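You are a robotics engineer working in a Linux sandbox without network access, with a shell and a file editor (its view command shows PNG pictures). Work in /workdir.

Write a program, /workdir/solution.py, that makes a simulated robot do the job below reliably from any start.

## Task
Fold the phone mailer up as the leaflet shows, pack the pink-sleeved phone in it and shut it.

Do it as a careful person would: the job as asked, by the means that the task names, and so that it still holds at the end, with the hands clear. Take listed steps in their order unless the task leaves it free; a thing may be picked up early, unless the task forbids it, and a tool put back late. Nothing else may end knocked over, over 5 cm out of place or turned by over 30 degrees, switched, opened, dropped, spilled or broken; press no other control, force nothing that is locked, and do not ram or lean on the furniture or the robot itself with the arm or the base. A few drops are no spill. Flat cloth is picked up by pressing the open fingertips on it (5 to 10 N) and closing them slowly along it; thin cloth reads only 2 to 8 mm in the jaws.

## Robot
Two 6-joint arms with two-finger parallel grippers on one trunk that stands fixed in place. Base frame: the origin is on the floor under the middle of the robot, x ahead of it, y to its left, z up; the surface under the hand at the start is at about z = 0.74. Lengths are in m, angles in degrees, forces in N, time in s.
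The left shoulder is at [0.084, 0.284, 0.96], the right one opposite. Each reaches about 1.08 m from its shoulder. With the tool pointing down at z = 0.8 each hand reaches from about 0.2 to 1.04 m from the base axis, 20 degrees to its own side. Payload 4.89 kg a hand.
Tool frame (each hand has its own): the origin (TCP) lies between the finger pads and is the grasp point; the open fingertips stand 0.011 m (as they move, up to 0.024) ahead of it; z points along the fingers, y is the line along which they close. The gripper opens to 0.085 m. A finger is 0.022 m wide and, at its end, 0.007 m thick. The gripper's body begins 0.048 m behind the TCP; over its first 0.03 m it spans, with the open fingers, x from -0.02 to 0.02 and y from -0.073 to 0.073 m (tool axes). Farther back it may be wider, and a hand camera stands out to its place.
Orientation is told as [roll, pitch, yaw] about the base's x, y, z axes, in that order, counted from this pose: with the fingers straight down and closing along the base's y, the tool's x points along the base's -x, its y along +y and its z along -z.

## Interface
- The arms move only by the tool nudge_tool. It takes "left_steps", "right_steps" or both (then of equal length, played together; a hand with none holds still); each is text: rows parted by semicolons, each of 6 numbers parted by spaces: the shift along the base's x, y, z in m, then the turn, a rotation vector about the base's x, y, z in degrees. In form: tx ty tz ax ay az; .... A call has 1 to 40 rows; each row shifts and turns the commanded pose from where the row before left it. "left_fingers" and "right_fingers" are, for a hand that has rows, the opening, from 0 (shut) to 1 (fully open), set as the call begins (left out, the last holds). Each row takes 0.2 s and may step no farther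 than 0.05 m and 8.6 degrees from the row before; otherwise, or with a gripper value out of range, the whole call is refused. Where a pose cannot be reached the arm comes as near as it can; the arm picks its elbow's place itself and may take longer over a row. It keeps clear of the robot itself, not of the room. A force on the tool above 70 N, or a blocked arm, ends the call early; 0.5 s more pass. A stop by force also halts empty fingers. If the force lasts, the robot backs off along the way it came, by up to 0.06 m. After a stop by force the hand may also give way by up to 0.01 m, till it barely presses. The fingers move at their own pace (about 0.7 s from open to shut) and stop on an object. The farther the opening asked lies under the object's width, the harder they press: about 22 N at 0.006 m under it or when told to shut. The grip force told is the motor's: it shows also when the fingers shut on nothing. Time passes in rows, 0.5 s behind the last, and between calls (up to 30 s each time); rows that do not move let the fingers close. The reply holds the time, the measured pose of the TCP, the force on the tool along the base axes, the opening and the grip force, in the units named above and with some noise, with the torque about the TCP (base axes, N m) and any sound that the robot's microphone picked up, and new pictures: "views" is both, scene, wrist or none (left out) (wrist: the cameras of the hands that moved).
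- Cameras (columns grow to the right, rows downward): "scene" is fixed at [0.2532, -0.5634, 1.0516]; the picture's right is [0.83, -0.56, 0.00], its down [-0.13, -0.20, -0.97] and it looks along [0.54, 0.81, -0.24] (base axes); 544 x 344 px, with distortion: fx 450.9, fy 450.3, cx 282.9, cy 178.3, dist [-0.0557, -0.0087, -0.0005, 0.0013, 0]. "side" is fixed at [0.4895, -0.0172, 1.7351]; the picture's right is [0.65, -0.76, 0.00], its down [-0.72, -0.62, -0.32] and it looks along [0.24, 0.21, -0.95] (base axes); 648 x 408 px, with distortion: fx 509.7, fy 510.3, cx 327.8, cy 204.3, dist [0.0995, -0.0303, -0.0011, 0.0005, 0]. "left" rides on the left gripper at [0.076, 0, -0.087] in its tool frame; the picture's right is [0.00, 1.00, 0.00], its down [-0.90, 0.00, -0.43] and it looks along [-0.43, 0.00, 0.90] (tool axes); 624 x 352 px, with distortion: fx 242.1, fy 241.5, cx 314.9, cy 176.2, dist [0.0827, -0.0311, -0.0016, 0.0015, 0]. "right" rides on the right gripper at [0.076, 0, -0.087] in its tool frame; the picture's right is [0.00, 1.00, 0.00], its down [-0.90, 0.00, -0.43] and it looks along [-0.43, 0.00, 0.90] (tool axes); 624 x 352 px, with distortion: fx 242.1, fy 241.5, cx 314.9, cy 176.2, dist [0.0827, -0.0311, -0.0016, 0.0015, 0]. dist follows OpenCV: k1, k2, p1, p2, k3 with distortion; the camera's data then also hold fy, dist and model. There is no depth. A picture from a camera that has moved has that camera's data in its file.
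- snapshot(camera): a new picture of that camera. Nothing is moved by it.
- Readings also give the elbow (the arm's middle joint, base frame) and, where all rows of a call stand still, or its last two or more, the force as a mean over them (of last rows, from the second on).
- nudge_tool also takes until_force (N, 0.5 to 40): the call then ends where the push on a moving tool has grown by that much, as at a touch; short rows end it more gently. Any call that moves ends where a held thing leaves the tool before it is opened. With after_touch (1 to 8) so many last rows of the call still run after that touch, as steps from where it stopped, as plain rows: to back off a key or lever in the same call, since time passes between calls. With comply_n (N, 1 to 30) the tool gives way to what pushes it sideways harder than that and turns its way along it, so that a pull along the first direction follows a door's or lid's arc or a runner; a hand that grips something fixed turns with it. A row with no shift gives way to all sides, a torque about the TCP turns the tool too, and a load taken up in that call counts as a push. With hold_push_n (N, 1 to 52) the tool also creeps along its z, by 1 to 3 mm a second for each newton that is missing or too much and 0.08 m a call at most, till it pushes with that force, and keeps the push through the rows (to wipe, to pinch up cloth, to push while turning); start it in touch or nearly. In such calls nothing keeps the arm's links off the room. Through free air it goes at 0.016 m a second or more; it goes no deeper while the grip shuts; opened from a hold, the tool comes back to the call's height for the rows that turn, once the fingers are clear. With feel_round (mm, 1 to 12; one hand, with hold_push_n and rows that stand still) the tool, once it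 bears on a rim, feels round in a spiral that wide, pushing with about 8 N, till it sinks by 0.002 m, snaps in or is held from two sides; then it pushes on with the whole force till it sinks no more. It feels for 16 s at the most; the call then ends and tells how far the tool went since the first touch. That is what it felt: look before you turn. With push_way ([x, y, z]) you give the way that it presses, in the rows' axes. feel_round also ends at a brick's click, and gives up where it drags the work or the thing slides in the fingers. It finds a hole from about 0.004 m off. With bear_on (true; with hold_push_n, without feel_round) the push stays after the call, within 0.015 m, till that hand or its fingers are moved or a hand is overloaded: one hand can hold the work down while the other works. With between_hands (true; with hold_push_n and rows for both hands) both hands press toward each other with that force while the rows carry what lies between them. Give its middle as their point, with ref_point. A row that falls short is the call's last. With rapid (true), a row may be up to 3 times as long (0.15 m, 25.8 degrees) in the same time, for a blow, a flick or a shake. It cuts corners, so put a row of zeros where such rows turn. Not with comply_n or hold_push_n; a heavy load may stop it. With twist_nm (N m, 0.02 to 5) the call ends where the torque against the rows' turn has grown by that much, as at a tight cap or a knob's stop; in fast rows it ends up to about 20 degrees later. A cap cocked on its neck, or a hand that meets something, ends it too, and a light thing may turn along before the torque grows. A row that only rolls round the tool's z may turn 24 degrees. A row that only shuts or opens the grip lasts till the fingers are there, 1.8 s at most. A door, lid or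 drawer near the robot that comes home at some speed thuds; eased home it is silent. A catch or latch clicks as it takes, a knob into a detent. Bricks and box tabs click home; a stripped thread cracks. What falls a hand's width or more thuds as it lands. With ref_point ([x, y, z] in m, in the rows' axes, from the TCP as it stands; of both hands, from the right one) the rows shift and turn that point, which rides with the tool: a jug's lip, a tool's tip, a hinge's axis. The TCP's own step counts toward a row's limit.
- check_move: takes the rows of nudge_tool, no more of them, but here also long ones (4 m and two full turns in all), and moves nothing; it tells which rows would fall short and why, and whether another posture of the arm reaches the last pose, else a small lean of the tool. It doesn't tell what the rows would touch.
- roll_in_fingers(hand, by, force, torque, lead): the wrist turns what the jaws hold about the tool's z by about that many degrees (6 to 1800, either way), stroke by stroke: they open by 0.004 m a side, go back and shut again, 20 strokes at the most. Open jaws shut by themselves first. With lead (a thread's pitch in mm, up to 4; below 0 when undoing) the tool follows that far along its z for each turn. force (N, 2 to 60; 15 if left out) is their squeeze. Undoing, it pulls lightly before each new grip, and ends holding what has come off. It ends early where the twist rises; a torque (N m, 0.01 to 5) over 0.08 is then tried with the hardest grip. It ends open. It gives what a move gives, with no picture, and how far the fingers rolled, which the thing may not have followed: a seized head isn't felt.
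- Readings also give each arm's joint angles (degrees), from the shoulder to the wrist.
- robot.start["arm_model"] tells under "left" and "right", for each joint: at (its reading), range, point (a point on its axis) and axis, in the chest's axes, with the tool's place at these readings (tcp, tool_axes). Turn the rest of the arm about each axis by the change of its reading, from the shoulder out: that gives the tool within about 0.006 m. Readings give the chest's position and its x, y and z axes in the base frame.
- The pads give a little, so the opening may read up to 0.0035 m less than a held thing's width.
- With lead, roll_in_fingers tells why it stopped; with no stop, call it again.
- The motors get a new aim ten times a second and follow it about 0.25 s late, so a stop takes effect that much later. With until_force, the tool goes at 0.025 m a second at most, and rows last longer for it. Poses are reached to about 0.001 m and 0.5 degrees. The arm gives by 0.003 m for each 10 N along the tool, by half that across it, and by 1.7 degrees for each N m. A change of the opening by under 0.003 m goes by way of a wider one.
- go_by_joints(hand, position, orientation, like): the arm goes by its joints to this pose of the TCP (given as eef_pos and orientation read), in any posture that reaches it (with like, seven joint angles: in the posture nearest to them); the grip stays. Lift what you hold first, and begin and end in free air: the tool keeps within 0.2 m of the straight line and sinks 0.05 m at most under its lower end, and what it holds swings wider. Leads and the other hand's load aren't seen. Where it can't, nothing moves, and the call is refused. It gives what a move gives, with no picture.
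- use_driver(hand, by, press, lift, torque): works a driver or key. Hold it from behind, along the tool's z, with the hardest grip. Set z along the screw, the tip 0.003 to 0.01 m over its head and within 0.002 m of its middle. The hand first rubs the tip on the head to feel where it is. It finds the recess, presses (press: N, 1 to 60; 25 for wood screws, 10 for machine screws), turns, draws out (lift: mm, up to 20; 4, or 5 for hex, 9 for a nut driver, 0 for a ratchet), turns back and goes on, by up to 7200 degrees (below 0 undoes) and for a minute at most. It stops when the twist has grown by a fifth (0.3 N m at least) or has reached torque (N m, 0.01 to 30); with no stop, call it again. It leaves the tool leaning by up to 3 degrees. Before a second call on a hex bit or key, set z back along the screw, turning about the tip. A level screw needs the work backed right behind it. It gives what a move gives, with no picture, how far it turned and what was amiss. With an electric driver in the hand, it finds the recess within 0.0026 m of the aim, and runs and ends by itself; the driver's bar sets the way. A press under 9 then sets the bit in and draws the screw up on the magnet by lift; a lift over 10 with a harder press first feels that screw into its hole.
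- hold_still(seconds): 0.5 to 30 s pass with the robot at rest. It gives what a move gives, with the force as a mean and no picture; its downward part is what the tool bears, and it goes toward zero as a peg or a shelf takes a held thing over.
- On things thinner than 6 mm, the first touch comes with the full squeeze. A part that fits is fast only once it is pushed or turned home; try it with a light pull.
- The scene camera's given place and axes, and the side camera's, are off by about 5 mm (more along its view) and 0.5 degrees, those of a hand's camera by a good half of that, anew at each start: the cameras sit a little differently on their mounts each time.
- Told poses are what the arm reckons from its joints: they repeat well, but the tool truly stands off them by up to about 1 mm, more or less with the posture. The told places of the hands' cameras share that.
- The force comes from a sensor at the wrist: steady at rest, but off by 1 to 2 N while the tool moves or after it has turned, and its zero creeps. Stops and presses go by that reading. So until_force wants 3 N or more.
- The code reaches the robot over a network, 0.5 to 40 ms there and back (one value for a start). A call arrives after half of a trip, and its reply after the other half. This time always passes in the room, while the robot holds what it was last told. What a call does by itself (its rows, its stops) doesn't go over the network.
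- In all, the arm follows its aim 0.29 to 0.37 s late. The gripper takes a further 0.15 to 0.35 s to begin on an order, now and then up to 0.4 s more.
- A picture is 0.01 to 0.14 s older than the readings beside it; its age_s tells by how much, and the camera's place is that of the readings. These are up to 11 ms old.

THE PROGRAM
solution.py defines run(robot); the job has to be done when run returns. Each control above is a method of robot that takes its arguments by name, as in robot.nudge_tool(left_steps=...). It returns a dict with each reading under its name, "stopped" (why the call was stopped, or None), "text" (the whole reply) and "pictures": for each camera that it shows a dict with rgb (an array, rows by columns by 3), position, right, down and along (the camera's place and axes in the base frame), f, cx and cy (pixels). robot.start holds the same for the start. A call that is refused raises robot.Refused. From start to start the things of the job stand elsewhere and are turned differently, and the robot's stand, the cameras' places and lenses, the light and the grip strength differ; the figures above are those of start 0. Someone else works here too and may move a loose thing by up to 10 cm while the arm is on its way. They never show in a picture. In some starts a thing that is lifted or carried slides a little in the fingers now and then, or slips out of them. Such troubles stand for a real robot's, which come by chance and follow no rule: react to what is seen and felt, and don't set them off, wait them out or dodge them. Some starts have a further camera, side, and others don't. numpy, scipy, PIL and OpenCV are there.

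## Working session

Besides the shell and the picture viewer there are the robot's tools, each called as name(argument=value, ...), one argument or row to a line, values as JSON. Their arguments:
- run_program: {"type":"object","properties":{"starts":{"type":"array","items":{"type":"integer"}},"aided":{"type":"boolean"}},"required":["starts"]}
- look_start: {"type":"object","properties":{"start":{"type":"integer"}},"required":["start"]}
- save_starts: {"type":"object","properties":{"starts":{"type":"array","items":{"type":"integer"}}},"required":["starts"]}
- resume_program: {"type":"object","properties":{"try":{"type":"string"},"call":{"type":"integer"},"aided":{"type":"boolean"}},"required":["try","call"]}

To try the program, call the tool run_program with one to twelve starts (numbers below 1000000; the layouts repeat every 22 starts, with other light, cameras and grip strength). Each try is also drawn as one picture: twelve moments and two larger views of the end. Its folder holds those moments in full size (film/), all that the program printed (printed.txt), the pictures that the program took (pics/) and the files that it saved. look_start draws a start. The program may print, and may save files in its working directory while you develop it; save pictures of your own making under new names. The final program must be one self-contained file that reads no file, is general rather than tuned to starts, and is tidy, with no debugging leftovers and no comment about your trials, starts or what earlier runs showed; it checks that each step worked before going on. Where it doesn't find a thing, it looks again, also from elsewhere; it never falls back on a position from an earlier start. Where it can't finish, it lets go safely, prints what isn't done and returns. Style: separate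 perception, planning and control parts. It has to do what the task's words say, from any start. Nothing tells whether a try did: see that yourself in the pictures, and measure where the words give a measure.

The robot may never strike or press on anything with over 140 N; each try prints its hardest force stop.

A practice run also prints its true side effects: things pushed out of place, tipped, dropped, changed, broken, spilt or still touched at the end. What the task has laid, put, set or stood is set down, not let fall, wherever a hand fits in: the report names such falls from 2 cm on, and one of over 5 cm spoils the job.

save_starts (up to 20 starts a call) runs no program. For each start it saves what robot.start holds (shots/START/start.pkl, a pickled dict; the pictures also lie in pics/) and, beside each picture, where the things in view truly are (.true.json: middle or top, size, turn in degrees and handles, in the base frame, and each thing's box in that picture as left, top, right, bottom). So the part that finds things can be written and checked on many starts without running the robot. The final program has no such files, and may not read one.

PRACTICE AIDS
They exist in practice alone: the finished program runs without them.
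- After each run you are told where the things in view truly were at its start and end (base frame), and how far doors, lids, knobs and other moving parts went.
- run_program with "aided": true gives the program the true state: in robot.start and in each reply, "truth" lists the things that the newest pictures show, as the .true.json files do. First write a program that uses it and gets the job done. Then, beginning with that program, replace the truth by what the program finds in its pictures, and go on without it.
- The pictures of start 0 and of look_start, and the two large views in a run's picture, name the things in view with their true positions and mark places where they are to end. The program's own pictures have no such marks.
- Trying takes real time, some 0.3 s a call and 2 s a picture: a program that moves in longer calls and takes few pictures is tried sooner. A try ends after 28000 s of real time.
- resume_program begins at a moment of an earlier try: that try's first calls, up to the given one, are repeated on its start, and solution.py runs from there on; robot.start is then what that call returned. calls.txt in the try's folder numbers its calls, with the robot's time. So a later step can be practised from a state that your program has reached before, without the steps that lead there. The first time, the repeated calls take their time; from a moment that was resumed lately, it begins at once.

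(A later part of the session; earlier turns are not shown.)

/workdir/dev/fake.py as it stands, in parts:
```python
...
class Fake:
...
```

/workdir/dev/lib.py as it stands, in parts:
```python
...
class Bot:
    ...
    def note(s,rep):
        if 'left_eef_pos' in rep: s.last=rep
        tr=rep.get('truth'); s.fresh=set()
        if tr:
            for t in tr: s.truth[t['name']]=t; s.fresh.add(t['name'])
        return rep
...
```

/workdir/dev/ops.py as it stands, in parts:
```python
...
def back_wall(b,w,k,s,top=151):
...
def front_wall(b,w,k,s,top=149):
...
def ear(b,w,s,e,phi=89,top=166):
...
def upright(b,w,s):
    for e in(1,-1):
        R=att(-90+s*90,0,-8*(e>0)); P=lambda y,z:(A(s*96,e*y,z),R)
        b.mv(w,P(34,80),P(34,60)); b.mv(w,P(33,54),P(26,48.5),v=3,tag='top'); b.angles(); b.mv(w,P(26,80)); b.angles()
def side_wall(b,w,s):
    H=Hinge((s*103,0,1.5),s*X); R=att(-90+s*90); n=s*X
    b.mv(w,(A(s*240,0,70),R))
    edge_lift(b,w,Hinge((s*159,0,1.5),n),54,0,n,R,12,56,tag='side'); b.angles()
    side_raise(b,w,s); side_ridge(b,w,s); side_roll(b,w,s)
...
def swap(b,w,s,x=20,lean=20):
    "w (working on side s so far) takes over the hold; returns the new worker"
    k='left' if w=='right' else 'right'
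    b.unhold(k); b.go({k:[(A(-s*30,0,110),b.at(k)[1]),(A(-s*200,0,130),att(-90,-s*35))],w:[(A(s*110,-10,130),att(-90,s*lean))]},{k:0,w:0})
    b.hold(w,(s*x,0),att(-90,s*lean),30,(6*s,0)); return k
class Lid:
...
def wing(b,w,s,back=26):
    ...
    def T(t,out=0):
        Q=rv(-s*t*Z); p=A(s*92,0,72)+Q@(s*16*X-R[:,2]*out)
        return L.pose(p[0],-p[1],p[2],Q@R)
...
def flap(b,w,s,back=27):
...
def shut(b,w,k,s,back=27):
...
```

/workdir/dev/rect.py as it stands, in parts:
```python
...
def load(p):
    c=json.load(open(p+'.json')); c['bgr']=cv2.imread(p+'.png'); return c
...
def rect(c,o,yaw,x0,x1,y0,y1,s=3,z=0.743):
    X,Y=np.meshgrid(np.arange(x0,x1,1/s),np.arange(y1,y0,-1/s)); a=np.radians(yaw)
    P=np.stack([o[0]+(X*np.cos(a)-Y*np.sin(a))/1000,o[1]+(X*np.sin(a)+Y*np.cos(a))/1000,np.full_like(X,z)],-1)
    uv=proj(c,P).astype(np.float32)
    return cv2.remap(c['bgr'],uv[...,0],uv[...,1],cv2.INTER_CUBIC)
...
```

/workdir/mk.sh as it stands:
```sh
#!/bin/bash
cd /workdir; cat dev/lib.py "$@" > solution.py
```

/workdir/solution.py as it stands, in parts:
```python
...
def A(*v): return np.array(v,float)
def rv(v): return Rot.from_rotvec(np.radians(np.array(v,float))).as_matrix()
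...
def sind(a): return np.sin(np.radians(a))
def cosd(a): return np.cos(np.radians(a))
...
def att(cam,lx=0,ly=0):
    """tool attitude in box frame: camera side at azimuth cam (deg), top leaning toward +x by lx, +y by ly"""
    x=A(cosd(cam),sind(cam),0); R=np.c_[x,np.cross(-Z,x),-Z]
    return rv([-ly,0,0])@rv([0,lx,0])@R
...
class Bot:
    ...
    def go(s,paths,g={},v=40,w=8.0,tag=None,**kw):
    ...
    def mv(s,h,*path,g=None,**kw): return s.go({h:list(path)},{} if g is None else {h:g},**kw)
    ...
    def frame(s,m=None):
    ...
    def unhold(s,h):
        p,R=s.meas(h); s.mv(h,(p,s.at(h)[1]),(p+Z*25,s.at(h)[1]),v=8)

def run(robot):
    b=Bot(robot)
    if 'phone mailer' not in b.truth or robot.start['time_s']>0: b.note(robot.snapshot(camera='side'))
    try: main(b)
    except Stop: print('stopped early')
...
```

View /workdir/runs/036_start9/film.png

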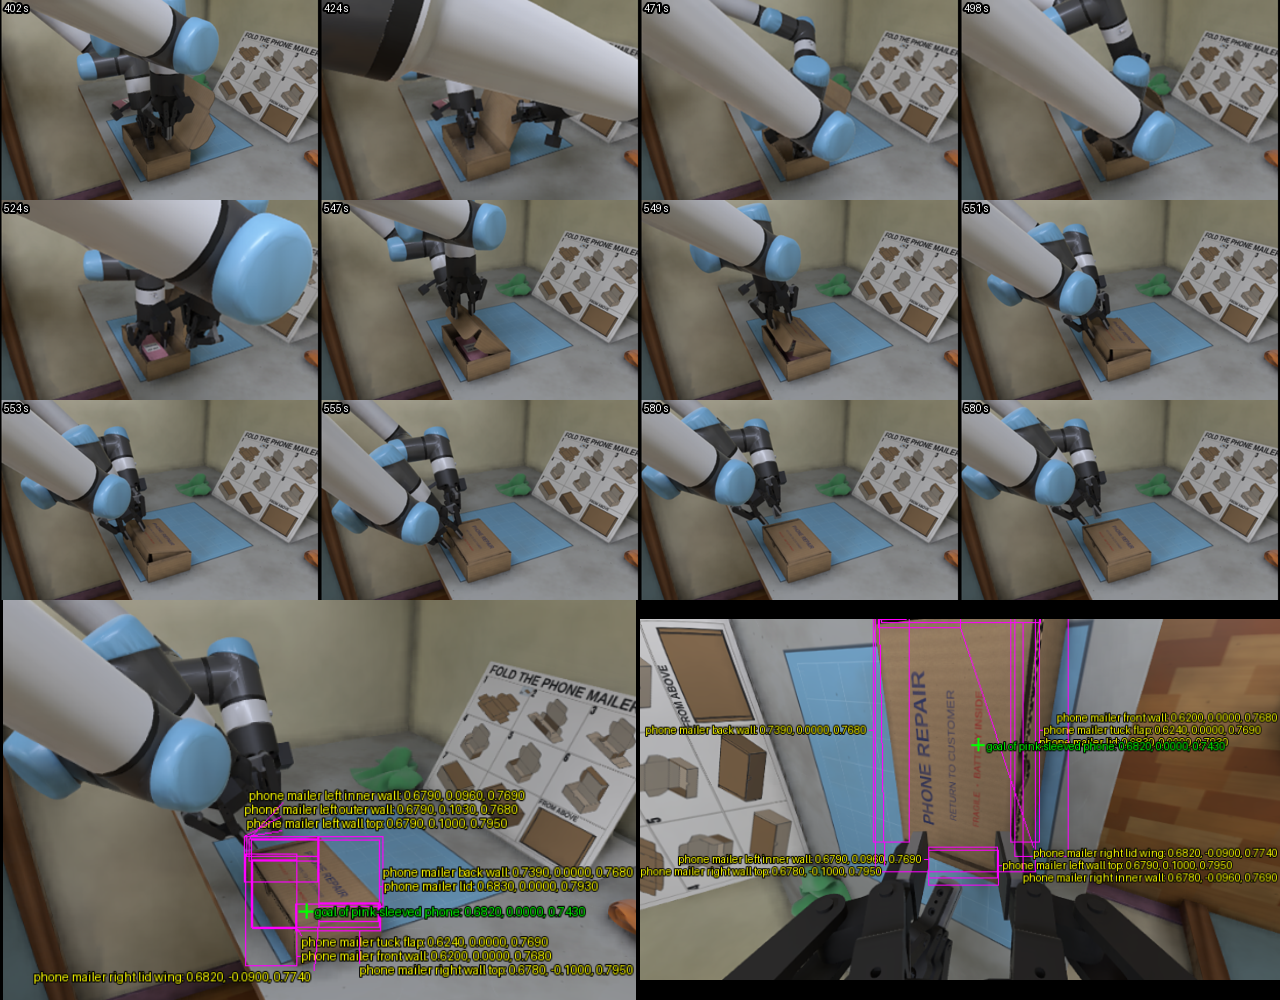

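```bash
cd /workdir
cp dev/ops.py dev/ops_v1.py; cat dev/rect.py; python3 - <<'E'
import json,glob
for s in range(22):
    names={}
    for f in glob.glob(f'/workdir/shots/{s}/pics/*.true.json'):
        d=json.load(open(f))
        for t in (d if isinstance(d,list) else d.get('things',d)):
            names[t['name']]=t
    m=names.get('phone mailer'); p=names.get('pink-sleeved phone')
    print(s,m and (m['centre'][:2],m['yaw']),p and (p['centre'][:2],p['yaw']),[n for n in names if 'phone' not in n])
E
sed -n 1,200p dev/fake.py
```

```text
import cv2, json, numpy as np
def load(p):
    c=json.load(open(p+'.json')); c['bgr']=cv2.imread(p+'.png'); return c
def proj(c,P):
    P=np.asarray(P,float); d=P-np.array(c['position'])
    x=d@np.array(c['right']); y=d@np.array(c['down']); z=d@np.array(c['along'])
    x=x/z; y=y/z; k1,k2,p1,p2,k3=c['dist']; r2=x*x+y*y; g=1+k1*r2+k2*r2*r2+k3*r2**3
    u=c['f']*(x*g+2*p1*x*y+p2*(r2+2*x*x))+c['cx']; v=c['fy']*(y*g+p1*(r2+2*y*y)+2*p2*x*y)+c['cy']
    bad=(z<=0)|(r2>2.6)
    return np.stack([np.where(bad,-1e4,u),np.where(bad,-1e4,v)],-1)
def rect(c,o,yaw,x0,x1,y0,y1,s=3,z=0.743):
    X,Y=np.meshgrid(np.arange(x0,x1,1/s),np.arange(y1,y0,-1/s)); a=np.radians(yaw)
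    P=np.stack([o[0]+(X*np.cos(a)-Y*np.sin(a))/1000,o[1]+(X*np.sin(a)+Y*np.cos(a))/1000,np.full_like(X,z)],-1)
    uv=proj(c,P).astype(np.float32)
    return cv2.remap(c['bgr'],uv[...,0],uv[...,1],cv2.INTER_CUBIC)
def grid(im,x0,x1,y0,y1,s,step=20):
    for x in range(int(np.ceil(x0/step)*step),x1,step):
        u=int((x-x0)*s); cv2.line(im,(u,0),(u,8),(0,255,255),1); cv2.putText(im,str(x),(u-10,20),0,0.35,(0,255,255),1)
        for y in range(int(np.ceil(y0/step)*step),y1,step): cv2.circle(im,(u,int((y1-y)*s)),1,(0,255,255),-1)
    for y in range(int(np.ceil(y0/step)*step),y1,step):
        v=int((y1-y)*s); cv2.putText(im,str(y),(2,v+3),0,0.35,(0,255,255),1)
    return im
0 ([0.734, 0.03], -112.0) ([0.656, 0.398], -143.0) []
1 ([0.759, 0.046], -129.0) ([0.74, 0.314], 128.0) []
2 ([0.763, -0.014], -110.0) ([0.815, 0.348], 106.0) []
3 ([0.745, -0.055], -77.0) ([0.694, 0.408], 115.0) []
4 ([0.607, 0.386], -50.0) ([0.325, 0.658], -106.0) []
5 ([0.752, 0.131], -71.0) ([0.857, 0.428], 55.0) []
6 ([0.436, -0.632], -109.0) ([0.694, -0.31], -59.0) []
7 ([0.778, 0.25], 151.0) ([0.699, 0.498], 66.0) []
8 ([0.479, -0.571], -108.0) ([0.674, -0.317], -116.0) []
9 ([0.719, 0.025], -92.0) ([0.719, 0.349], 103.0) []
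10 ([0.745, 0.048], -83.0) ([0.76, 0.317], -111.0) []
11 ([0.566, -0.563], -151.0) ([0.682, -0.351], 13.0) []
12 ([0.742, 0.014], -109.0) ([0.818, 0.293], -158.0) []
13 ([0.731, -0.047], -76.0) ([0.792, 0.327], 166.0) []
14 ([0.738, 0.037], -88.0) ([0.75, 0.34], 159.0) []
15 ([0.722, -0.026], -77.0) ([0.868, 0.244], -118.0) []
16 ([0.765, -0.033], -116.0) ([0.781, 0.383], -30.0) []
17 ([0.719, 0.006], -80.0) ([0.782, 0.346], 81.0) []
18 ([0.766, 0.121], -65.0) ([0.847, 0.35], 137.0) []
19 ([0.716, 0.064], -65.0) ([0.769, 0.411], 91.0) []
20 ([0.75, 0.047], -71.0) ([0.863, 0.332], 100.0) []
21 ([0.767, -0.242], -170.0) ([0.956, -0.02], 170.0) []
"""dry run of solution.py: kinematics only"""
import sys, pickle, json, numpy as np, importlib.util
from scipy.spatial.transform import Rotation as Rot
R0=np.diag([-1.,1,-1]); Z=np.array([0,0,1.])
def ik(h,p,R):
    sg=1 if h=='right' else -1
    S=np.array([0.06,-0.42*sg,0.96]); z=R[:,2]; W=p-0.242*z-S
    phi=np.arctan2(W[1],W[0])-np.arcsin(sg*0.134/np.hypot(W[0],W[1]))
    r=np.array([np.cos(phi),np.sin(phi),0]); n=np.array([-r[1],r[0],0])
    a5=np.cross(z,n); s5=np.linalg.norm(a5); a5/=s5
    J=W-0.1*a5; u,v=J@r,J[2]; d=np.hypot(u,v)
    c=np.clip((d*d-.425**2-.392**2)/(2*.425*.392),-1,1); q3=np.arccos(c)
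    el=np.arctan2(v,u)+np.arctan2(.392*np.sin(q3),.425+.392*np.cos(q3))
    q2=90-np.degrees(el); q4=q2+np.degrees(q3)+np.degrees(np.arctan2(a5[2],a5@r))
    x=R[:,0]; q6=sg*np.degrees(np.arctan2(np.cross(-a5,x)@z,-a5@x))
    E=S+.425*(np.cos(el)*r+np.sin(el)*Z)+sg*.007*n
    return dict(q=[sg*np.degrees(phi),q2,np.degrees(q3),q4,np.degrees(np.arccos(-sg*z@n)),q6],d=d,E=E,J4=S+J-sg*.127*n,J5=S+J,W=S+W)
def boxes(g):
    "tool frame mm: (centre, half, R)"
    a=24+np.sqrt(57.5**2-(g/2-5.7)**2)-57.2; B=[]; I=np.eye(3)
    def link(p,q,hw,ht):
        p,q=np.array([0,*p]),np.array([0,*q]); d=q-p; L=np.linalg.norm(d); d/=L
        B.append(((p+q)/2,np.array([hw,ht,L/2+ht*.7]),np.c_[[1,0,0],np.cross(d,[1,0,0]),d]))
    t=(85-g)/85*.8
    for s in(1,-1):
        y=g/2
        B.append((np.array([0,s*(y+3.75),a-18.75]),np.array([11,3.75,18.75]),I))
        link((s*(y+8),a-22),(s*(y+9),a-42),11,4)
        link((s*(y+8),a-44.5),(s*(y+25.5),a-51),13.5,6)
        link((s*(y+7.5),a-44.5),(s*13.2,-77.5),19.5,5)
        D=(s*(30.6+31.7*np.cos(t-.119)),-83.5+31.7*np.sin(t-.119))
        link((s*(y+25.5),a-51),D,12,6); link(D,(s*30.6,-83.5),12,7)
    B.append((np.array([0,0,-72.]),np.array([20,38,9.]),I))
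    B.append((np.array([0,0,-110.]),np.array([36,40,30.]),I))
    B.append((np.array([0,0,-190.]),np.array([37,37,50.]),I))
    C=np.c_[[0,1,0],[-.9,0,-.43],[-.43,0,.9]]
    B.append((np.array([76,0,-87.])-11.5*C[:,2],np.array([21,21,11.5]),C))
    return B
G=np.array([(a,b,c) for a in(-1,0,1) for b in(-1,0,1) for c in(-1,-.5,0,.5,1)])
def solid(p,R,g): return [(p*1000+R@c,h,R@Q) for c,h,Q in boxes(g)]
def pts(B): return np.vstack([c+(G*h)@Q.T for c,h,Q in B])
def dist(P,B):
    out=[]
    for c,h,Q in B:
        q=np.abs((P-c)@Q)-h; out.append(np.linalg.norm(np.maximum(q,0),axis=1)+np.minimum(q.max(1),0))
    return np.min(out,0)
def armballs(k):
    P=[k['E']+(k['J4']-k['E'])*t for t in np.linspace(0,1,9)]+[(k['J4']+k['J5'])/2,k['J5'],(k['J5']+k['W'])/2,k['W']]
    return np.array(P)*1000
class Refused(Exception): pass
class Fake:
    Refused=Refused
    def __init__(s,k):
        s.start=pickle.load(open(f'/workdir/shots/{k}/start.pkl','rb')); T={}
        for c in('scene','side','left','right'):
            for t in json.load(open(f'/workdir/shots/{k}/pics/000_{c}.true.json'))['things']: T[t['name']]=t
        s.T=list(T.values()); s.start['truth']=s.T; s.t=0; s.n=0
        s.p={h:np.array(s.start[h+'_eef_pos']) for h in('left','right')}
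        s.R={h:Rot.from_euler('xyz',s.start[h+'_orientation'],degrees=True).as_matrix()@R0 for h in s.p}
        s.g={h:85. for h in s.p}; s.q6={h:0 for h in s.p}; s.worst=dict(hands=1e9,arms=1e9,d=0)
    def rep(s):
        o=dict(stopped=None,text='',time_s=s.t,truth=s.T,pictures={})
        for h in s.p:
            o[h+'_eef_pos']=list(s.p[h]); o[h+'_orientation']=list(Rot.from_matrix(s.R[h]@R0).as_euler('xyz',degrees=True))
            low=pts(solid(s.p[h],s.R[h],s.g[h]))[:,2].min()
            o[h+'_ft_force']=[0,0,max(0,743-low)*2.8]; o[h+'_opening']=s.g[h]/1000; o[h+'_wrist_torque']=[0,0,0]; o[h+'_finger_force']=0
        return o
    def snapshot(s,camera): return s.rep()
    def hold_still(s,seconds): s.t+=seconds; return s.rep()
    def nudge_tool(s,**a):
        s.n+=1; rows={h:[np.array(r.split(),float) for r in a[h+'_steps'].split(';')] for h in s.p if a.get(h+'_steps')}
        for h in rows:
            if a.get(h+'_fingers') is not None: s.g[h]=a[h+'_fingers']*85
        n=len(next(iter(rows.values()))); s.t+=.2*n+.5; warn={}
        for i in range(n):
            for h in rows:
                r=rows[h][i]; s.p[h]=s.p[h]+r[:3]; s.R[h]=Rot.from_rotvec(np.radians(r[3:])).as_matrix()@s.R[h]
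            K={h:ik(h,s.p[h],s.R[h]) for h in s.p}; B={h:solid(s.p[h],s.R[h],s.g[h]) for h in s.p}
            for h,k in K.items():
                if k['d']>.805: warn[h+' reach']=max(warn.get(h+' reach',0),round(k['d'],3))
                if abs(k['q'][5])>170 or abs(k['q'][5]-s.q6[h])>100: warn[h+' q6']=round(k['q'][5])
                s.q6[h]=k['q'][5]; s.worst['d']=max(s.worst['d'],k['d'])
                if k['J4'][2]<.81: warn[h+' wrist low']=round(k['J4'][2],3)
                if pts(B[h][2:6]+B[h][8:])[:,2].min()<748: warn[h+' body low']=1
            d=min(dist(pts(B['left']),B['right']).min(),dist(pts(B['right']),B['left']).min())
            L,R=armballs(K['left']),armballs(K['right'])
            e=min(np.linalg.norm(L[:,None]-R,axis=2).min()-110,dist(L,B['right']).min()-55,dist(R,B['left']).min()-55)
            s.worst['hands']=min(s.worst['hands'],d); s.worst['arms']=min(s.worst['arms'],e)
            if d<8: warn['hands']=min(warn.get('hands',99),round(d))
            if e<20: warn['arms']=min(warn.get('arms',99),round(e))
        if warn:
            import traceback
            ln=[f'{f.name}:{f.lineno}' for f in traceback.extract_stack() if 'solution' in f.filename][1:-1]
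            sys.stderr.write(f'WARN call {s.n} {ln} {warn}\n')
        return s.rep()
if __name__=='__main__':
    import io,contextlib
    sp=importlib.util.spec_from_file_location('solution','/workdir/solution.py'); m=importlib.util.module_from_spec(sp); sp.loader.exec_module(m)
    for k in sys.argv[1:]:
        f=Fake(int(k))
        with contextlib.redirect_stdout(io.StringIO()): m.run(f)
        print(k,'calls',f.n,'t',round(f.t),{a:round(b,3) for a,b in f.worst.items()})
```

```bash
cd /workdir && cat > tmp/top.py <<'E'
import sys; sys.path.insert(0,'dev')
from rect import *
out=[]
for s in map(int,sys.argv[1:]):
    acc=None
    for cam in('side','left','right','scene'):
        c=load(f'shots/{s}/pics/000_{cam}')
        im=rect(c,(0,0),-90,-1100,1100,-100,1400,0.3,0.74)
        if acc is None: acc=im
        else:
            m=acc.sum(2)==0; acc[m]=im[m]
    def px(x,y): return (int((1100-y*1000)*.3),int((1400-x*1000)*.3))
    for y in(.42,-.42):
        cv2.circle(acc,px(.06,y),3,(0,0,255),-1); cv2.circle(acc,px(.06,y),int(915*.3),(0,0,255),1)
    for x in np.arange(0,1.41,.2):
        for y in np.arange(-1,1.01,.2): cv2.circle(acc,px(x,y),1,(0,255,255),-1)
    cv2.putText(acc,str(s),(5,20),0,.7,(255,255,255),2); out.append(acc)
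cv2.imwrite('tmp/v.png',np.vstack([np.hstack(out[i:i+2]) for i in range(0,len(out),2)]))
E
python3 tmp/top.py 4 6 8 11 21 7
```

```text
(no output)
```

View /workdir/tmp/v.png

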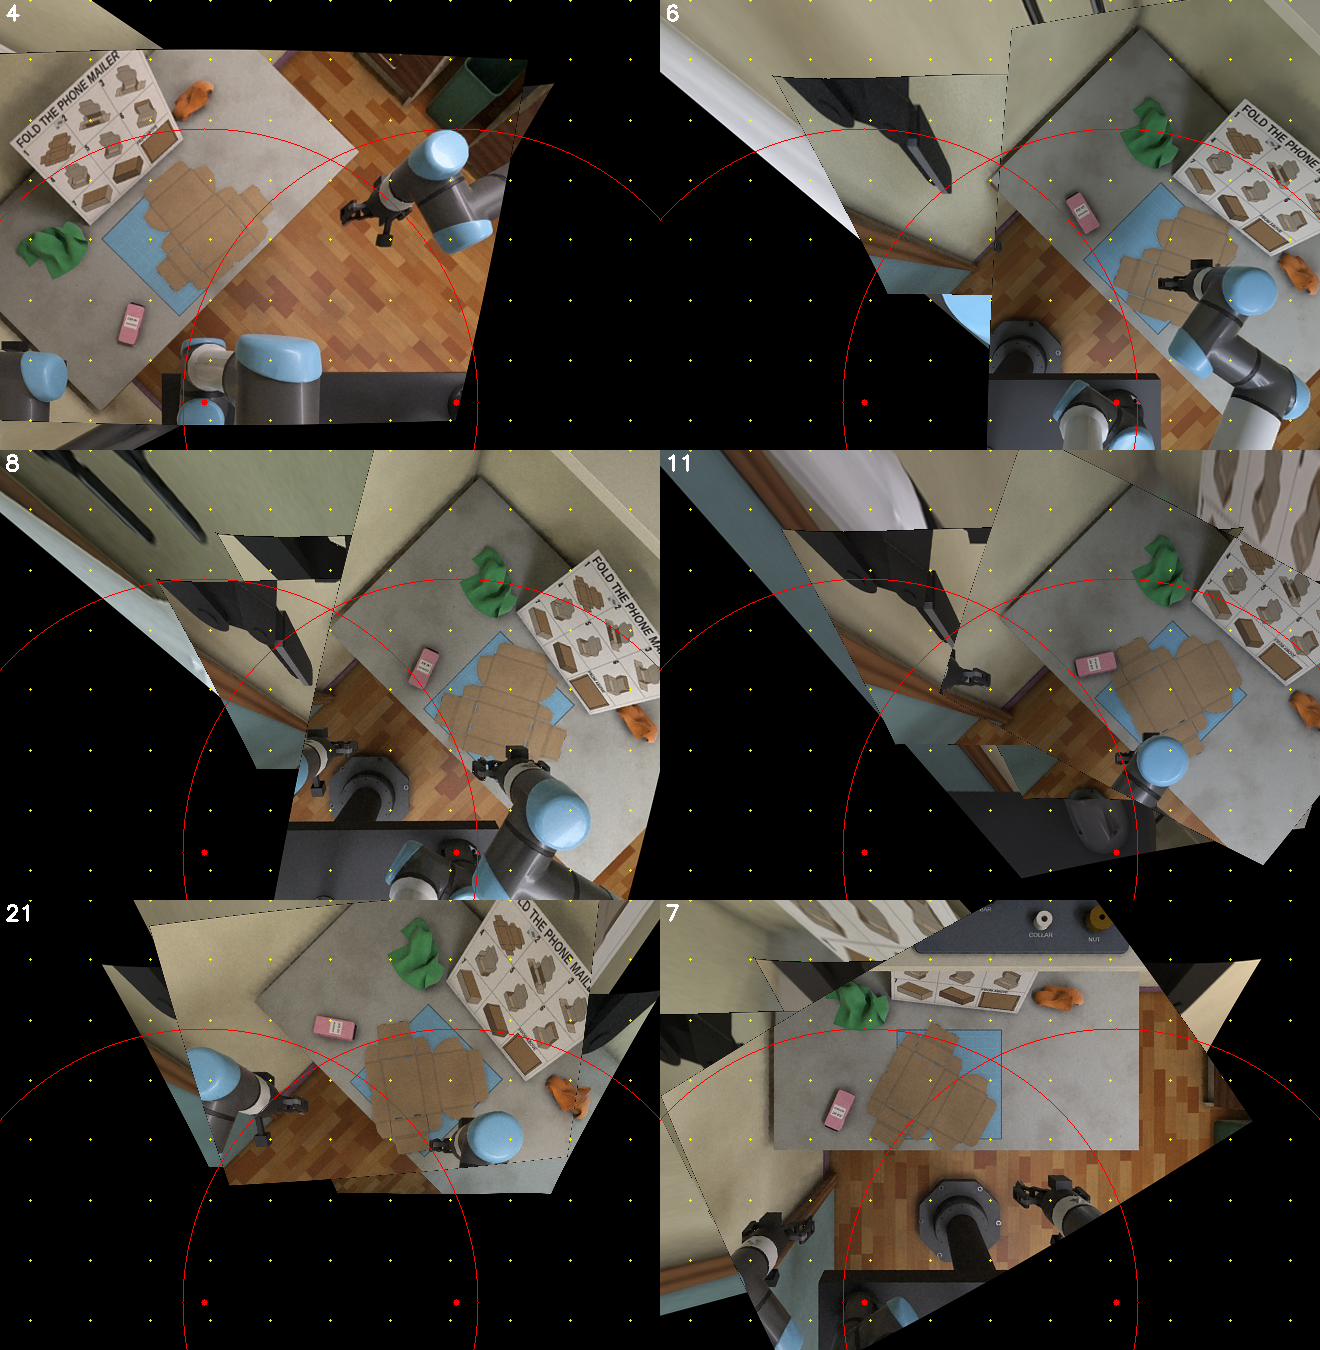

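```bash
cd /workdir && cat dev/reach.py
```

```text
import sys,io,contextlib,importlib.util,numpy as np,traceback
sys.path.insert(0,'dev'); import fake
sp=importlib.util.spec_from_file_location('solution','/workdir/solution.py'); m=importlib.util.module_from_spec(sp); sp.loader.exec_module(m)
# record box-frame TCP poses per op
f=fake.Fake(1); rec=[]
old=f.nudge_tool
mail=[t for t in f.T if t['name']=='phone mailer'][0]; Rb=m.rv([0,0,mail['yaw']]); ob=np.array([*mail['centre'][:2],.74])
ik0=fake.ik
def ik(h,p,R):
    op=[x.name for x in traceback.extract_stack() if 'solution' in x.filename][2:]
    op=[o for o in op if o not in('go','mv','shift','hold','press','unhold')] or ['main']
    rec.append((h,op[-1],Rb.T@(p-ob),Rb.T@R)); return ik0(h,p,R)
fake.ik=ik
with contextlib.redirect_stdout(io.StringIO()),contextlib.redirect_stderr(io.StringIO()): m.run(f)
rec=[r for r in rec if r[1]!="drag"][60:]
def ev(x,y,yaw,swap=False):
    Rb=m.rv([0,0,yaw]); out={}
    for h,op,p,R in rec:
        if op in('phone','main'): continue
        hh=h if not swap else {'left':'right','right':'left'}[h]
        k=ik0(hh,np.array([x,y,.74])+Rb@p,Rb@R); o=out.setdefault((hh[0],op),[0,0])
        o[0]=max(o[0],k['d']); o[1]=max(o[1],abs(k['q'][5]))
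    print((x,y,yaw,swap),' '.join(f"{a}.{b}:{v[0]:.2f}"+(f"/q{v[1]:.0f}" if v[1]>165 else '') for (a,b),v in out.items() if v[0]>.785 or v[1]>165))
for a in sys.argv[1:]: ev(*eval(a))
```

```bash
cd /workdir && cat > dev/e4.py <<'E'
def main(b):
    R,L='right','left'
    b.frame()
    b.go({L:[(A(-40,-30,150),att(-90,-35))],R:[(A(130,220,150),att(-109))]},{L:0,R:0})
    back_wall(b,R,L,1); front_wall(b,R,L,1)
    ear(b,R,1,-1); ear(b,R,1,1); swap(b,R,1)
    ear(b,L,-1,-1); ear(b,L,-1,1); upright(b,L,-1); side_wall(b,L,-1); swap(b,L,-1)
    side_wall(b,R,1); wing(b,R,1); swap(b,R,1); wing(b,L,-1); flap(b,L,-1)
    b.unhold(R); b.mv(R,(A(40,0,110),att(-90,20)),(A(200,0,150),att(-90,20)))
    shut(b,R,L,1)
E
./mk.sh dev/ops.py dev/e4.py; cat > dev/search.py <<'E'
import sys,io,contextlib,importlib.util,numpy as np,traceback
sys.path.insert(0,'dev'); import fake
sp=importlib.util.spec_from_file_location('solution','/workdir/solution.py'); m=importlib.util.module_from_spec(sp); sp.loader.exec_module(m)
f=fake.Fake(1); rec=[]
mail=[t for t in f.T if t['name']=='phone mailer'][0]; Rb=m.rv([0,0,mail['yaw']]); ob=np.array([*mail['centre'][:2],.74])
ik0=fake.ik; last={}
def ik(h,p,R):
    fr=[x for x in traceback.extract_stack() if 'solution' in x.filename][2:]
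    op=[o.name for o in fr if o.name not in('go','mv','shift','press','unhold')] or ['main']
    name=op[0] if op[0]!='side_wall' else op[1]
    if 'hold' in op: name='hold_'+name[:4]
    if h not in last or np.linalg.norm(last[h]-p)>.004: rec.append((h,name,Rb.T@(p-ob),Rb.T@R)); last[h]=p
    return ik0(h,p,R)
fake.ik=ik
with contextlib.redirect_stdout(io.StringIO()),contextlib.redirect_stderr(io.StringIO()): m.run(f)
rec=[r for r in rec if r[1]!='main' and r[2][2]<.19]
def dvec(sg,p,z):
    S=np.stack([0*sg+.06,-.42*sg,0*sg+.96],-1); W=p-.242*z-S
    phi=np.arctan2(W[...,1],W[...,0])-np.arcsin(np.clip(sg*.134/np.hypot(W[...,0],W[...,1]),-1,1))
    n=np.stack([-np.sin(phi),np.cos(phi),0*phi],-1); a=np.cross(z,n); a/=np.linalg.norm(a,axis=-1,keepdims=True)
    J=W-.1*a; return np.hypot(J[...,0]*np.cos(phi)+J[...,1]*np.sin(phi),J[...,2])
P0=np.array([r[2] for r in rec]); Z0=np.array([r[3][:,2] for r in rec]); SG=np.array([1 if r[0]=='right' else -1 for r in rec]); names=np.array([r[0][0]+'.'+r[1] for r in rec])
def search(e,th,umin=0,tmax=.3):
    U=np.array([m.cosd(th),m.sind(th),0]); T=np.array([-U[1],U[0],0]); res=[]
    for mirror in(1,-1):
      M=np.array([mirror,1,1])
      for swap in(1,-1):
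        for dy in range(0,360,10):
            Rb=m.rv([0,0,th+dy]); p=(P0*M)@Rb.T; z=(Z0*M)@Rb.T
            u0=.103*abs(m.cosd(dy))+.059*abs(m.sind(dy))+umin
            for u in(u0,u0+.02):
                for t in np.arange(-.3,tmax,.02):
                    d=dvec(SG*swap*mirror,p+(e+u)*U+t*T+[0,0,.74],z); res.append((d.max(),mirror,swap,dy,round(u,3),round(t,2),d))
    res.sort(key=lambda r:r[0]); seen=set()
    for r in res:
        if r[1:3] in seen: continue
        seen.add(r[1:3]); print(e,th,'%.3f'%r[0],r[1:6],' '.join('%s:%.2f'%(n,r[6][names==n].max()) for n in sorted(set(names)) if r[6][names==n].max()>.79))
print(len(rec))
search(.617,-45); search(.565,-45); search(.62,0)
E
python3 dev/search.py | sed 's/np.float64//g'
```

```text
Traceback (most recent call last):
  File "/workdir/dev/search.py", line 15, in <module>
    with contextlib.redirect_stdout(io.StringIO()),contextlib.redirect_stderr(io.StringIO()): m.run(f)
                                                                                              ~~~~~^^^
  File "/workdir/solution.py", line 131, in run
    try: main(b)
         ~~~~^^^
  File "/workdir/solution.py", line 344, in main
    ear(b,L,-1,-1); ear(b,L,-1,1); upright(b,L,-1); side_wall(b,L,-1); swap(b,L,-1)
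                                                    ~~~~~~~~~^^^^^^^^
  File "/workdir/solution.py", line 223, in side_wall
    b.mv(w,(A(s*240,0,70),R))
    ~~~~^^^^^^^^^^^^^^^^^^^^^
  File "/workdir/solution.py", line 89, in mv
    def mv(s,h,*path,g=None,**kw): return s.go({h:list(path)},{} if g is None else {h:g},**kw)
                                          ~~~~^^^^^^^^^^^^^^^^^^^^^^^^^^^^^^^^^^^^^^^^^^^^^^^^
  File "/workdir/solution.py", line 68, in go
    rep=s.note(s.r.nudge_tool(**a,**kw))
               ~~~~~~~~~~~~~~^^^^^^^^^^
  File "/workdir/dev/fake.py", line 78, in nudge_tool
    K={h:ik(h,s.p[h],s.R[h]) for h in s.p}; B={h:solid(s.p[h],s.R[h],s.g[h]) for h in s.p}
         ~~^^^^^^^^^^^^^^^^^
  File "/workdir/dev/search.py", line 10, in ik
    name=op[0] if op[0]!='side_wall' else op[1]
                                          ~~^^^
IndexError: list index out of range
```

```bash
cd /workdir && sed -i "s/name=op\[0\] if op\[0\]!='side_wall' else op\[1\]/name=op[0] if op[0]!='side_wall' or len(op)<2 else op[1]/" dev/search.py && python3 dev/search.py | sed 's/np.float64//g'
```

```text
806
0.617 -45 0.874 (-1, -1, 160, (0.117), (0.26)) l.flap:0.87 l.side_raise:0.81 l.side_ridge:0.79 l.side_roll:0.80 l.upright:0.81 l.wing:0.87 r.ear:0.86
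0.617 -45 0.879 (1, 1, 0, (0.103), (0.14)) l.flap:0.86 l.side_raise:0.81 l.side_ridge:0.79 l.side_roll:0.80 l.upright:0.81 l.wing:0.88 r.back_wall:0.80 r.ear:0.85 r.swap:0.83 r.wing:0.87
0.617 -45 0.911 (1, -1, 180, (0.103), (0.24)) l.ear:0.91 l.side_roll:0.83 l.swap:0.81 l.wing:0.80 r.back_wall:0.81 r.front_wall:0.84 r.shut:0.91 r.side_raise:0.80 r.wing:0.88
0.617 -45 0.918 (-1, 1, 350, (0.112), (0.24)) l.ear:0.89 l.flap:0.87 l.side_roll:0.80 l.upright:0.80 l.wing:0.91 r.back_wall:0.81 r.front_wall:0.85 r.shut:0.92 r.side_raise:0.81 r.side_roll:0.80 r.wing:0.89
0.565 -45 0.823 (-1, -1, 160, (0.117), (0.26)) l.flap:0.82 l.wing:0.82 r.ear:0.82
0.565 -45 0.828 (1, 1, 0, (0.103), (0.14)) l.flap:0.81 l.wing:0.83 r.ear:0.81 r.wing:0.83
0.565 -45 0.862 (1, -1, 180, (0.103), (0.22)) l.ear:0.86 r.shut:0.86 r.wing:0.83
0.565 -45 0.869 (-1, 1, 330, (0.119), (0.28)) l.flap:0.79 l.wing:0.84 r.back_wall:0.87 r.shut:0.87 r.wing:0.86
0.62 0 0.776 (1, -1, 90, (0.059), (0.14)) 
0.62 0 0.776 (-1, -1, 90, (0.059), (-0.14)) 
0.62 0 0.781 (1, 1, 270, (0.059), (-0.06)) 
0.62 0 0.781 (-1, 1, 270, (0.059), (0.06)) 
```

```bash
cd /workdir && python3 - <<'E'
import cv2,numpy as np
ims=[]
for s,c in[(0,'right'),(1,'left'),(4,'left'),(7,'left'),(11,'right'),(21,'right'),(6,'scene'),(13,'scene'),(16,'right')]:
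    i=cv2.imread(f'shots/{s}/pics/000_{c}.png'); i=cv2.resize(i,(468,264),interpolation=cv2.INTER_AREA); cv2.putText(i,f'{s}{c}',(3,15),0,.5,(0,255,255),1); ims.append(i)
cv2.imwrite('tmp/v.png',np.vstack([np.hstack(ims[k:k+3]) for k in(0,3,6)]))
import pickle,json
st=pickle.load(open('shots/11/start.pkl','rb'))
print([k for k in st]); print({k:(v if k!='rgb' else v.shape) for k,v in st['pictures']['right'].items()})
for s in range(22):
    st=pickle.load(open(f'shots/{s}/start.pkl','rb'))
    T={t['name']:t for c in('scene','side') for t in json.load(open(f'shots/{s}/pics/000_{c}.true.json'))['things']}
    print(s,np.round(st['left_eef_pos'],2),np.round(st['left_orientation']),np.round(st['right_eef_pos'],2),np.round(st['right_orientation']),np.round(st['pictures']['scene']['position'],2),T['phone mailer']['centre'][2],np.round(st['chest position'],3))
E
```

```text
['stopped', 'text', 'time_s', 'left_eef_pos', 'left_orientation', 'left_ft_force', 'left_wrist_torque', 'left_opening', 'left_finger_force', 'left_joint angles', 'left_elbow', 'right_eef_pos', 'right_orientation', 'right_ft_force', 'right_wrist_torque', 'right_opening', 'right_finger_force', 'right_joint angles', 'right_elbow', 'chest position', 'chest axes', 'pictures', 'arm_model']
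{'position': array([ 0.302 , -0.493 ,  1.1202]), 'right': array([-5.e-04,  1.e+00,  7.e-04]), 'down': array([9.033e-01, 2.000e-04, 4.290e-01]), 'along': array([ 4.290e-01,  9.000e-04, -9.033e-01]), 'f': 242.1, 'cx': 314.9, 'cy': 176.2, 'fy': 241.5, 'dist': array([ 0.0827, -0.0311, -0.0016,  0.0015,  0.    ]), 'model': 'radial', 'age_s': 0.114, 'rgb': (352, 624, 3)}
0 [0.63 0.39 0.99] [ 0.  0. -0.] [ 0.63 -0.13  0.99] [ 0.  0. -0.] [ 0.25 -0.56  1.05] 0.741 [0.   0.   0.96]
1 [0.63 0.35 0.98] [ 0. -0.  0.] [ 0.54 -0.15  1.07] [ 0.  0. -0.] [ 0.52 -0.65  1.26] 0.741 [0.   0.   0.96]
2 [0.58 0.39 0.97] [ 0. -0. -1.] [ 0.67 -0.2   1.02] [0. 0. 0.] [ 0.46 -0.62  1.22] 0.741 [0.   0.   0.96]
3 [0.53 0.33 0.98] [ 0.  0. -0.] [ 0.53 -0.18  1.  ] [ 0.  0. -0.] [ 0.07 -0.85  1.13] 0.741 [0.   0.   0.96]
4 [0.21 0.78 1.07] [0. 0. 0.] [0.56 0.01 1.01] [0. 0. 0.] [ 0.51 -0.43  1.1 ] 0.741 [-0.    0.    0.96]
5 [0.49 0.43 1.04] [ 0. -0. -0.] [ 0.62 -0.06  1.02] [ 0.  0. -0.] [ 0.37 -0.54  1.07] 0.741 [0.   0.   0.96]
6 [ 0.56 -0.04  1.03] [0. 0. 0.] [ 0.47 -0.55  1.02] [0. 0. 0.] [-0.24 -0.78  1.25] 0.741 [ 0.   -0.    0.96]
7 [0.46 0.56 1.02] [ 0.  0. -0.] [ 0.56 -0.04  1.06] [ 0.  0. -0.] [ 0.56 -0.56  1.16] 0.741 [ 0.   -0.    0.96]
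8 [ 0.47 -0.08  0.98] [ 0. -0.  0.] [ 0.44 -0.49  1.08] [ 0. -0.  0.] [-0.21 -0.74  1.21] 0.741 [-0.   -0.    0.96]
9 [0.53 0.4  0.99] [0. 0. 0.] [ 0.55 -0.09  0.98] [-0.  0. -0.] [ 0.44 -0.57  1.2 ] 0.741 [-0.   -0.    0.96]
10 [0.64 0.35 1.06] [0. 0. 0.] [ 0.54 -0.16  1.06] [ 0.  0. -0.] [ 0.31 -0.96  1.1 ] 0.741 [0.   0.   0.96]
11 [ 0.56 -0.06  1.03] [0. 0. 0.] [ 0.38 -0.49  1.03] [0. 0. 0.] [-0.59 -0.71  1.24] 0.741 [ 0.   -0.    0.96]
12 [0.56 0.29 1.08] [0. 0. 0.] [ 0.62 -0.25  1.06] [0. 0. 0.] [ 0.65 -0.74  1.08] 0.741 [-0.    0.    0.96]
13 [0.29 0.54 1.  ] [-0.  0. -0.] [ 0.6  -0.19  1.01] [ 0.  0. -0.] [ 0.28 -1.04  1.28] 0.741 [0.   0.   0.96]
14 [0.53 0.36 0.99] [0. 0. 0.] [ 0.55 -0.1   1.02] [0. 0. 0.] [ 0.46 -0.65  1.06] 0.741 [0.   0.   0.96]
15 [0.71 0.31 0.99] [0. 0. 0.] [ 0.69 -0.29  1.06] [ 0.  0. -0.] [-0.15 -0.59  1.34] 0.741 [-0.   -0.    0.96]
16 [0.58 0.33 0.99] [ 0.  0. -0.] [ 0.61 -0.13  1.02] [ 0.  0. -0.] [ 0.33 -0.89  1.39] 0.741 [-0.    0.    0.96]
17 [0.52 0.35 0.98] [ 0.  0. -0.] [ 0.63 -0.16  1.05] [0. 0. 0.] [ 0.35 -0.66  1.04] 0.741 [ 0.   -0.    0.96]
18 [0.68 0.39 1.04] [ 0.  0. -0.] [ 0.55 -0.12  1.04] [ 0.  0. -0.] [ 0.63 -0.68  1.07] 0.741 [0.   0.   0.96]
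19 [0.55 0.44 1.05] [0. 0. 0.] [ 0.62 -0.14  0.99] [0. 0. 0.] [ 0.21 -0.46  1.07] 0.741 [0.   0.   0.96]
20 [0.64 0.48 1.04] [0. 0. 0.] [ 0.65 -0.21  1.01] [ 0.  0. -0.] [ 0.44 -0.6   1.14] 0.741 [-0.    0.    0.96]
21 [0.64 0.05 1.  ] [0. 0. 0.] [ 0.56 -0.37  1.  ] [0. 0. 0.] [-0.01 -0.12  1.11] 0.741 [-0.    0.    0.96]
```

View /workdir/tmp/v.png

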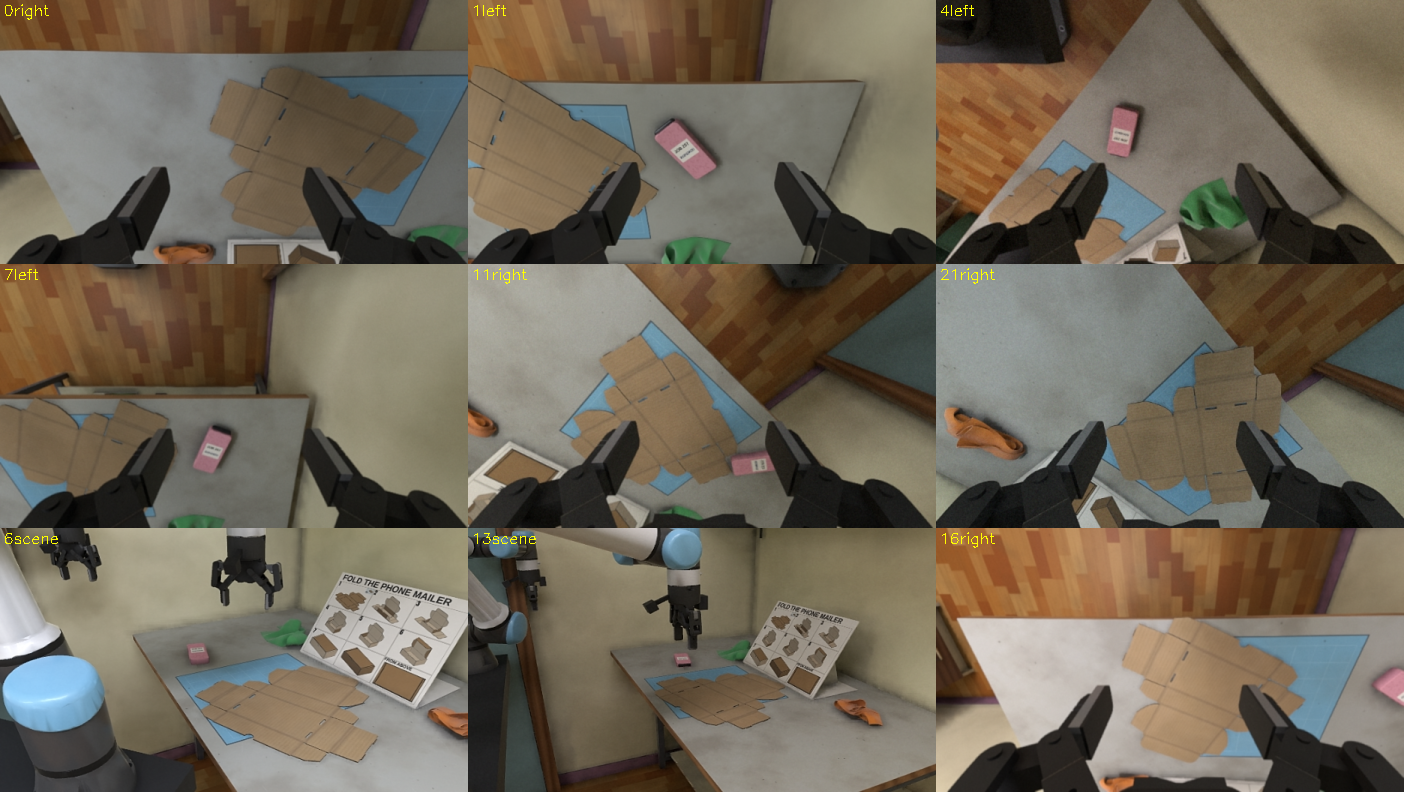

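```bash
cd /workdir && cat > tmp/col.py <<'E'
import sys; sys.path.insert(0,'dev')
from rect import *
import matplotlib
E
cat > tmp/col.py <<'E'
import sys; sys.path.insert(0,'dev')
from rect import *
tiles=[]
for s in range(22):
    T={t['name']:t for c in('scene','side','left','right') for t in json.load(open(f'shots/{s}/pics/000_{c}.true.json'))['things']}
    m=T['phone mailer']; p=T['pink-sleeved phone']; line=f'{s:2d}'
    for cam in('left','right','scene'):
        c=load(f'shots/{s}/pics/000_{cam}'); c['bgr']=cv2.GaussianBlur(c['bgr'],(0,0),1)
        def ch(im):
            im=im.reshape(-1,3).astype(float); im=im[im.max(1)>50]+1
            return np.c_[np.log(im[:,2]/im[:,0]),np.log(im[:,1]**2/im[:,2]/im[:,0])]
        a=ch(rect(c,m['centre'],m['yaw'],-85,85,-90,250,.3)); full=ch(c['bgr'])
        ph=ch(rect(c,p['centre'],p['yaw'],-22,22,25,50,.5,.76))
        n=full[np.abs(full[:,0])<.25]; 
        H,xe,ye=np.histogram2d(n[:,0],n[:,1],[50,40],[[-.25,.25],[-.2,.2]]); H=cv2.GaussianBlur(H,(0,0),1.5); i,j=np.unravel_index(H.argmax(),H.shape); g=np.array([xe[i],ye[j]])+.005
        f=lambda v:'%5.2f %5.2f'%tuple(v)
        line+=f' |{cam[0]} g {f(g)} c '+(f(np.median(a,0)-g)+' ±%.2f'%a[:,0].std() if len(a)>500 else ' '*17)+' p '+(f(np.median(ph,0)-g) if len(ph)>100 else ' '*11)
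        if cam=='right' and s%2==0:
            H,_,_=np.histogram2d(full[:,1]-g[1],full[:,0]-g[0],[120,260],[[-.7,.5],[-.9,1.7]]); H=np.log1p(H); H=(255*H/H.max()).astype(np.uint8)[::-1].copy()
            for x in(-.5,0,.5,1): cv2.line(H,(int((x+.9)*100),0),(int((x+.9)*100),6),255,1)
            cv2.line(H,(0,50),(6,50),255,1); tiles.append(H)
    print(line)
tiles.append(tiles[0]*0)
cv2.imwrite('tmp/v.png',np.vstack([np.hstack(tiles[k:k+4]) for k in(0,4,8)]))
E
python3 tmp/col.py
```

```text
 0 |l g -0.02  0.08 c  0.40  0.05 ±0.02 p  0.22 -0.53 |r g -0.01  0.02 c  0.44  0.07 ±0.06 p             |s g  0.17  0.01 c  0.41  0.07 ±0.03 p  0.23 -0.48
 1 |l g  0.08  0.08 c  0.37  0.03 ±0.02 p  0.21 -0.51 |r g  0.08  0.03 c  0.40  0.06 ±0.12 p  0.25 -0.47 |s g  0.01  0.04 c  0.39  0.06 ±0.02 p  0.22 -0.47
 2 |l g  0.23  0.11 c  0.23 -0.04 ±0.03 p  0.03 -0.60 |r g  0.03  0.01 c  0.42  0.06 ±0.05 p             |s g  0.04  0.01 c  0.39  0.06 ±0.02 p  0.20 -0.49
 3 |l g  0.09  0.02 c  0.38  0.04 ±0.02 p  0.22 -0.51 |r g  0.07  0.02 c  0.41  0.06 ±0.09 p             |s g  0.17  0.16 c  0.21 -0.06 ±0.02 p  0.03 -0.56
 4 |l g  0.18  0.03 c  0.34  0.02 ±0.04 p  0.17 -0.51 |r g  0.11  0.01 c  0.40  0.06 ±0.01 p             |s g  0.11  0.01 c  0.39  0.06 ±0.02 p  0.22 -0.47
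 5 |l g  0.17  0.10 c  0.37  0.04 ±0.15 p  0.20 -0.52 |r g  0.08  0.09 c  0.43  0.07 ±0.15 p  0.26 -0.50 |s g  0.11  0.08 c  0.40  0.07 ±0.02 p  0.23 -0.49
 6 |l g  0.12  0.11 c                   p  0.11 -0.56 |r g  0.04  0.01 c  0.38  0.06 ±0.05 p  0.04 -0.03 |s g  0.03  0.01 c  0.38  0.05 ±0.02 p  0.26 -0.40
 7 |l g  0.22  0.15 c  0.23 -0.04 ±0.08 p  0.04 -0.58 |r g  0.11  0.01 c  0.43  0.07 ±0.09 p             |s g  0.24  0.15 c  0.21 -0.04 ±0.02 p  0.02 -0.60
 8 |l g  0.24  0.12 c  0.20 -0.03 ±0.01 p -0.23 -0.18 |r g  0.03  0.03 c  0.40  0.05 ±0.05 p  0.27 -0.46 |s g -0.01  0.10 c  0.40  0.05 ±0.04 p  0.26 -0.42
 9 |l g -0.07  0.04 c  0.38  0.03 ±0.02 p  0.20 -0.52 |r g  0.02 -0.02 c  0.43  0.06 ±0.05 p  0.25 -0.51 |s g -0.02  0.01 c  0.39  0.05 ±0.02 p            
10 |l g  0.02  0.08 c  0.38  0.03 ±0.10 p  0.21 -0.51 |r g  0.08  0.03 c  0.45  0.08 ±0.03 p  0.25 -0.49 |s g  0.15  0.17 c  0.22 -0.05 ±0.01 p  0.03 -0.56
11 |l g  0.24  0.09 c  0.24 -0.03 ±0.01 p  0.10 -0.56 |r g  0.09  0.05 c  0.39  0.05 ±0.12 p  0.27 -0.42 |s g  0.24  0.09 c  0.21 -0.06 ±0.02 p  0.07 -0.57
12 |l g  0.12  0.07 c  0.39  0.05 ±0.13 p  0.20 -0.52 |r g  0.04  0.02 c  0.42  0.07 ±0.11 p  0.24 -0.48 |s g  0.20  0.17 c  0.22 -0.05 ±0.02 p  0.03 -0.60
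13 |l g  0.16  0.03 c  0.37  0.05 ±0.03 p             |r g  0.20 -0.02 c  0.42  0.06 ±0.10 p  0.24 -0.51 |s g  0.11  0.03 c  0.41  0.06 ±0.03 p  0.19 -0.42
14 |l g -0.01  0.07 c  0.37  0.02 ±0.07 p  0.21 -0.52 |r g  0.04 -0.01 c  0.42  0.06 ±0.05 p  0.27 -0.49 |s g  0.18  0.12 c  0.22 -0.06 ±0.03 p -0.01 -0.44
15 |l g  0.03  0.01 c  0.43  0.07 ±0.06 p  0.22 -0.51 |r g  0.03  0.01 c  0.45  0.09 ±0.05 p  0.23 -0.50 |s g  0.08 -0.01 c  0.45  0.08 ±0.02 p  0.21 -0.47
16 |l g  0.24  0.09 c  0.19 -0.03 ±0.03 p  0.02 -0.55 |r g  0.08  0.01 c  0.39  0.07 ±0.04 p             |s g  0.09 -0.01 c  0.38  0.06 ±0.03 p  0.13 -0.23
17 |l g  0.23  0.10 c  0.40  0.05 ±0.06 p  0.19 -0.52 |r g  0.11  0.08 c  0.44  0.08 ±0.11 p             |s g  0.17  0.03 c  0.42  0.08 ±0.03 p  0.24 -0.51
18 |l g  0.11  0.08 c  0.38  0.04 ±0.10 p  0.21 -0.51 |r g  0.07  0.04 c  0.42  0.06 ±0.14 p  0.25 -0.49 |s g  0.10  0.03 c  0.39  0.06 ±0.03 p  0.19 -0.42
19 |l g  0.12  0.08 c  0.39  0.05 ±0.10 p  0.20 -0.52 |r g  0.02  0.02 c  0.44  0.08 ±0.11 p             |s g  0.24  0.16 c  0.23 -0.05 ±0.02 p  0.02 -0.56
20 |l g  0.11  0.09 c  0.38  0.04 ±0.03 p  0.15 -0.39 |r g  0.08  0.07 c  0.44  0.08 ±0.08 p             |s g  0.11  0.04 c  0.41  0.07 ±0.02 p  0.19 -0.45
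21 |l g  0.24  0.18 c  0.21 -0.05 ±0.04 p  0.01 -0.58 |r g -0.01  0.07 c  0.41  0.07 ±0.08 p             |s g  0.24  0.14 c  0.25 -0.03 ±0.02 p  0.05 -0.59
```

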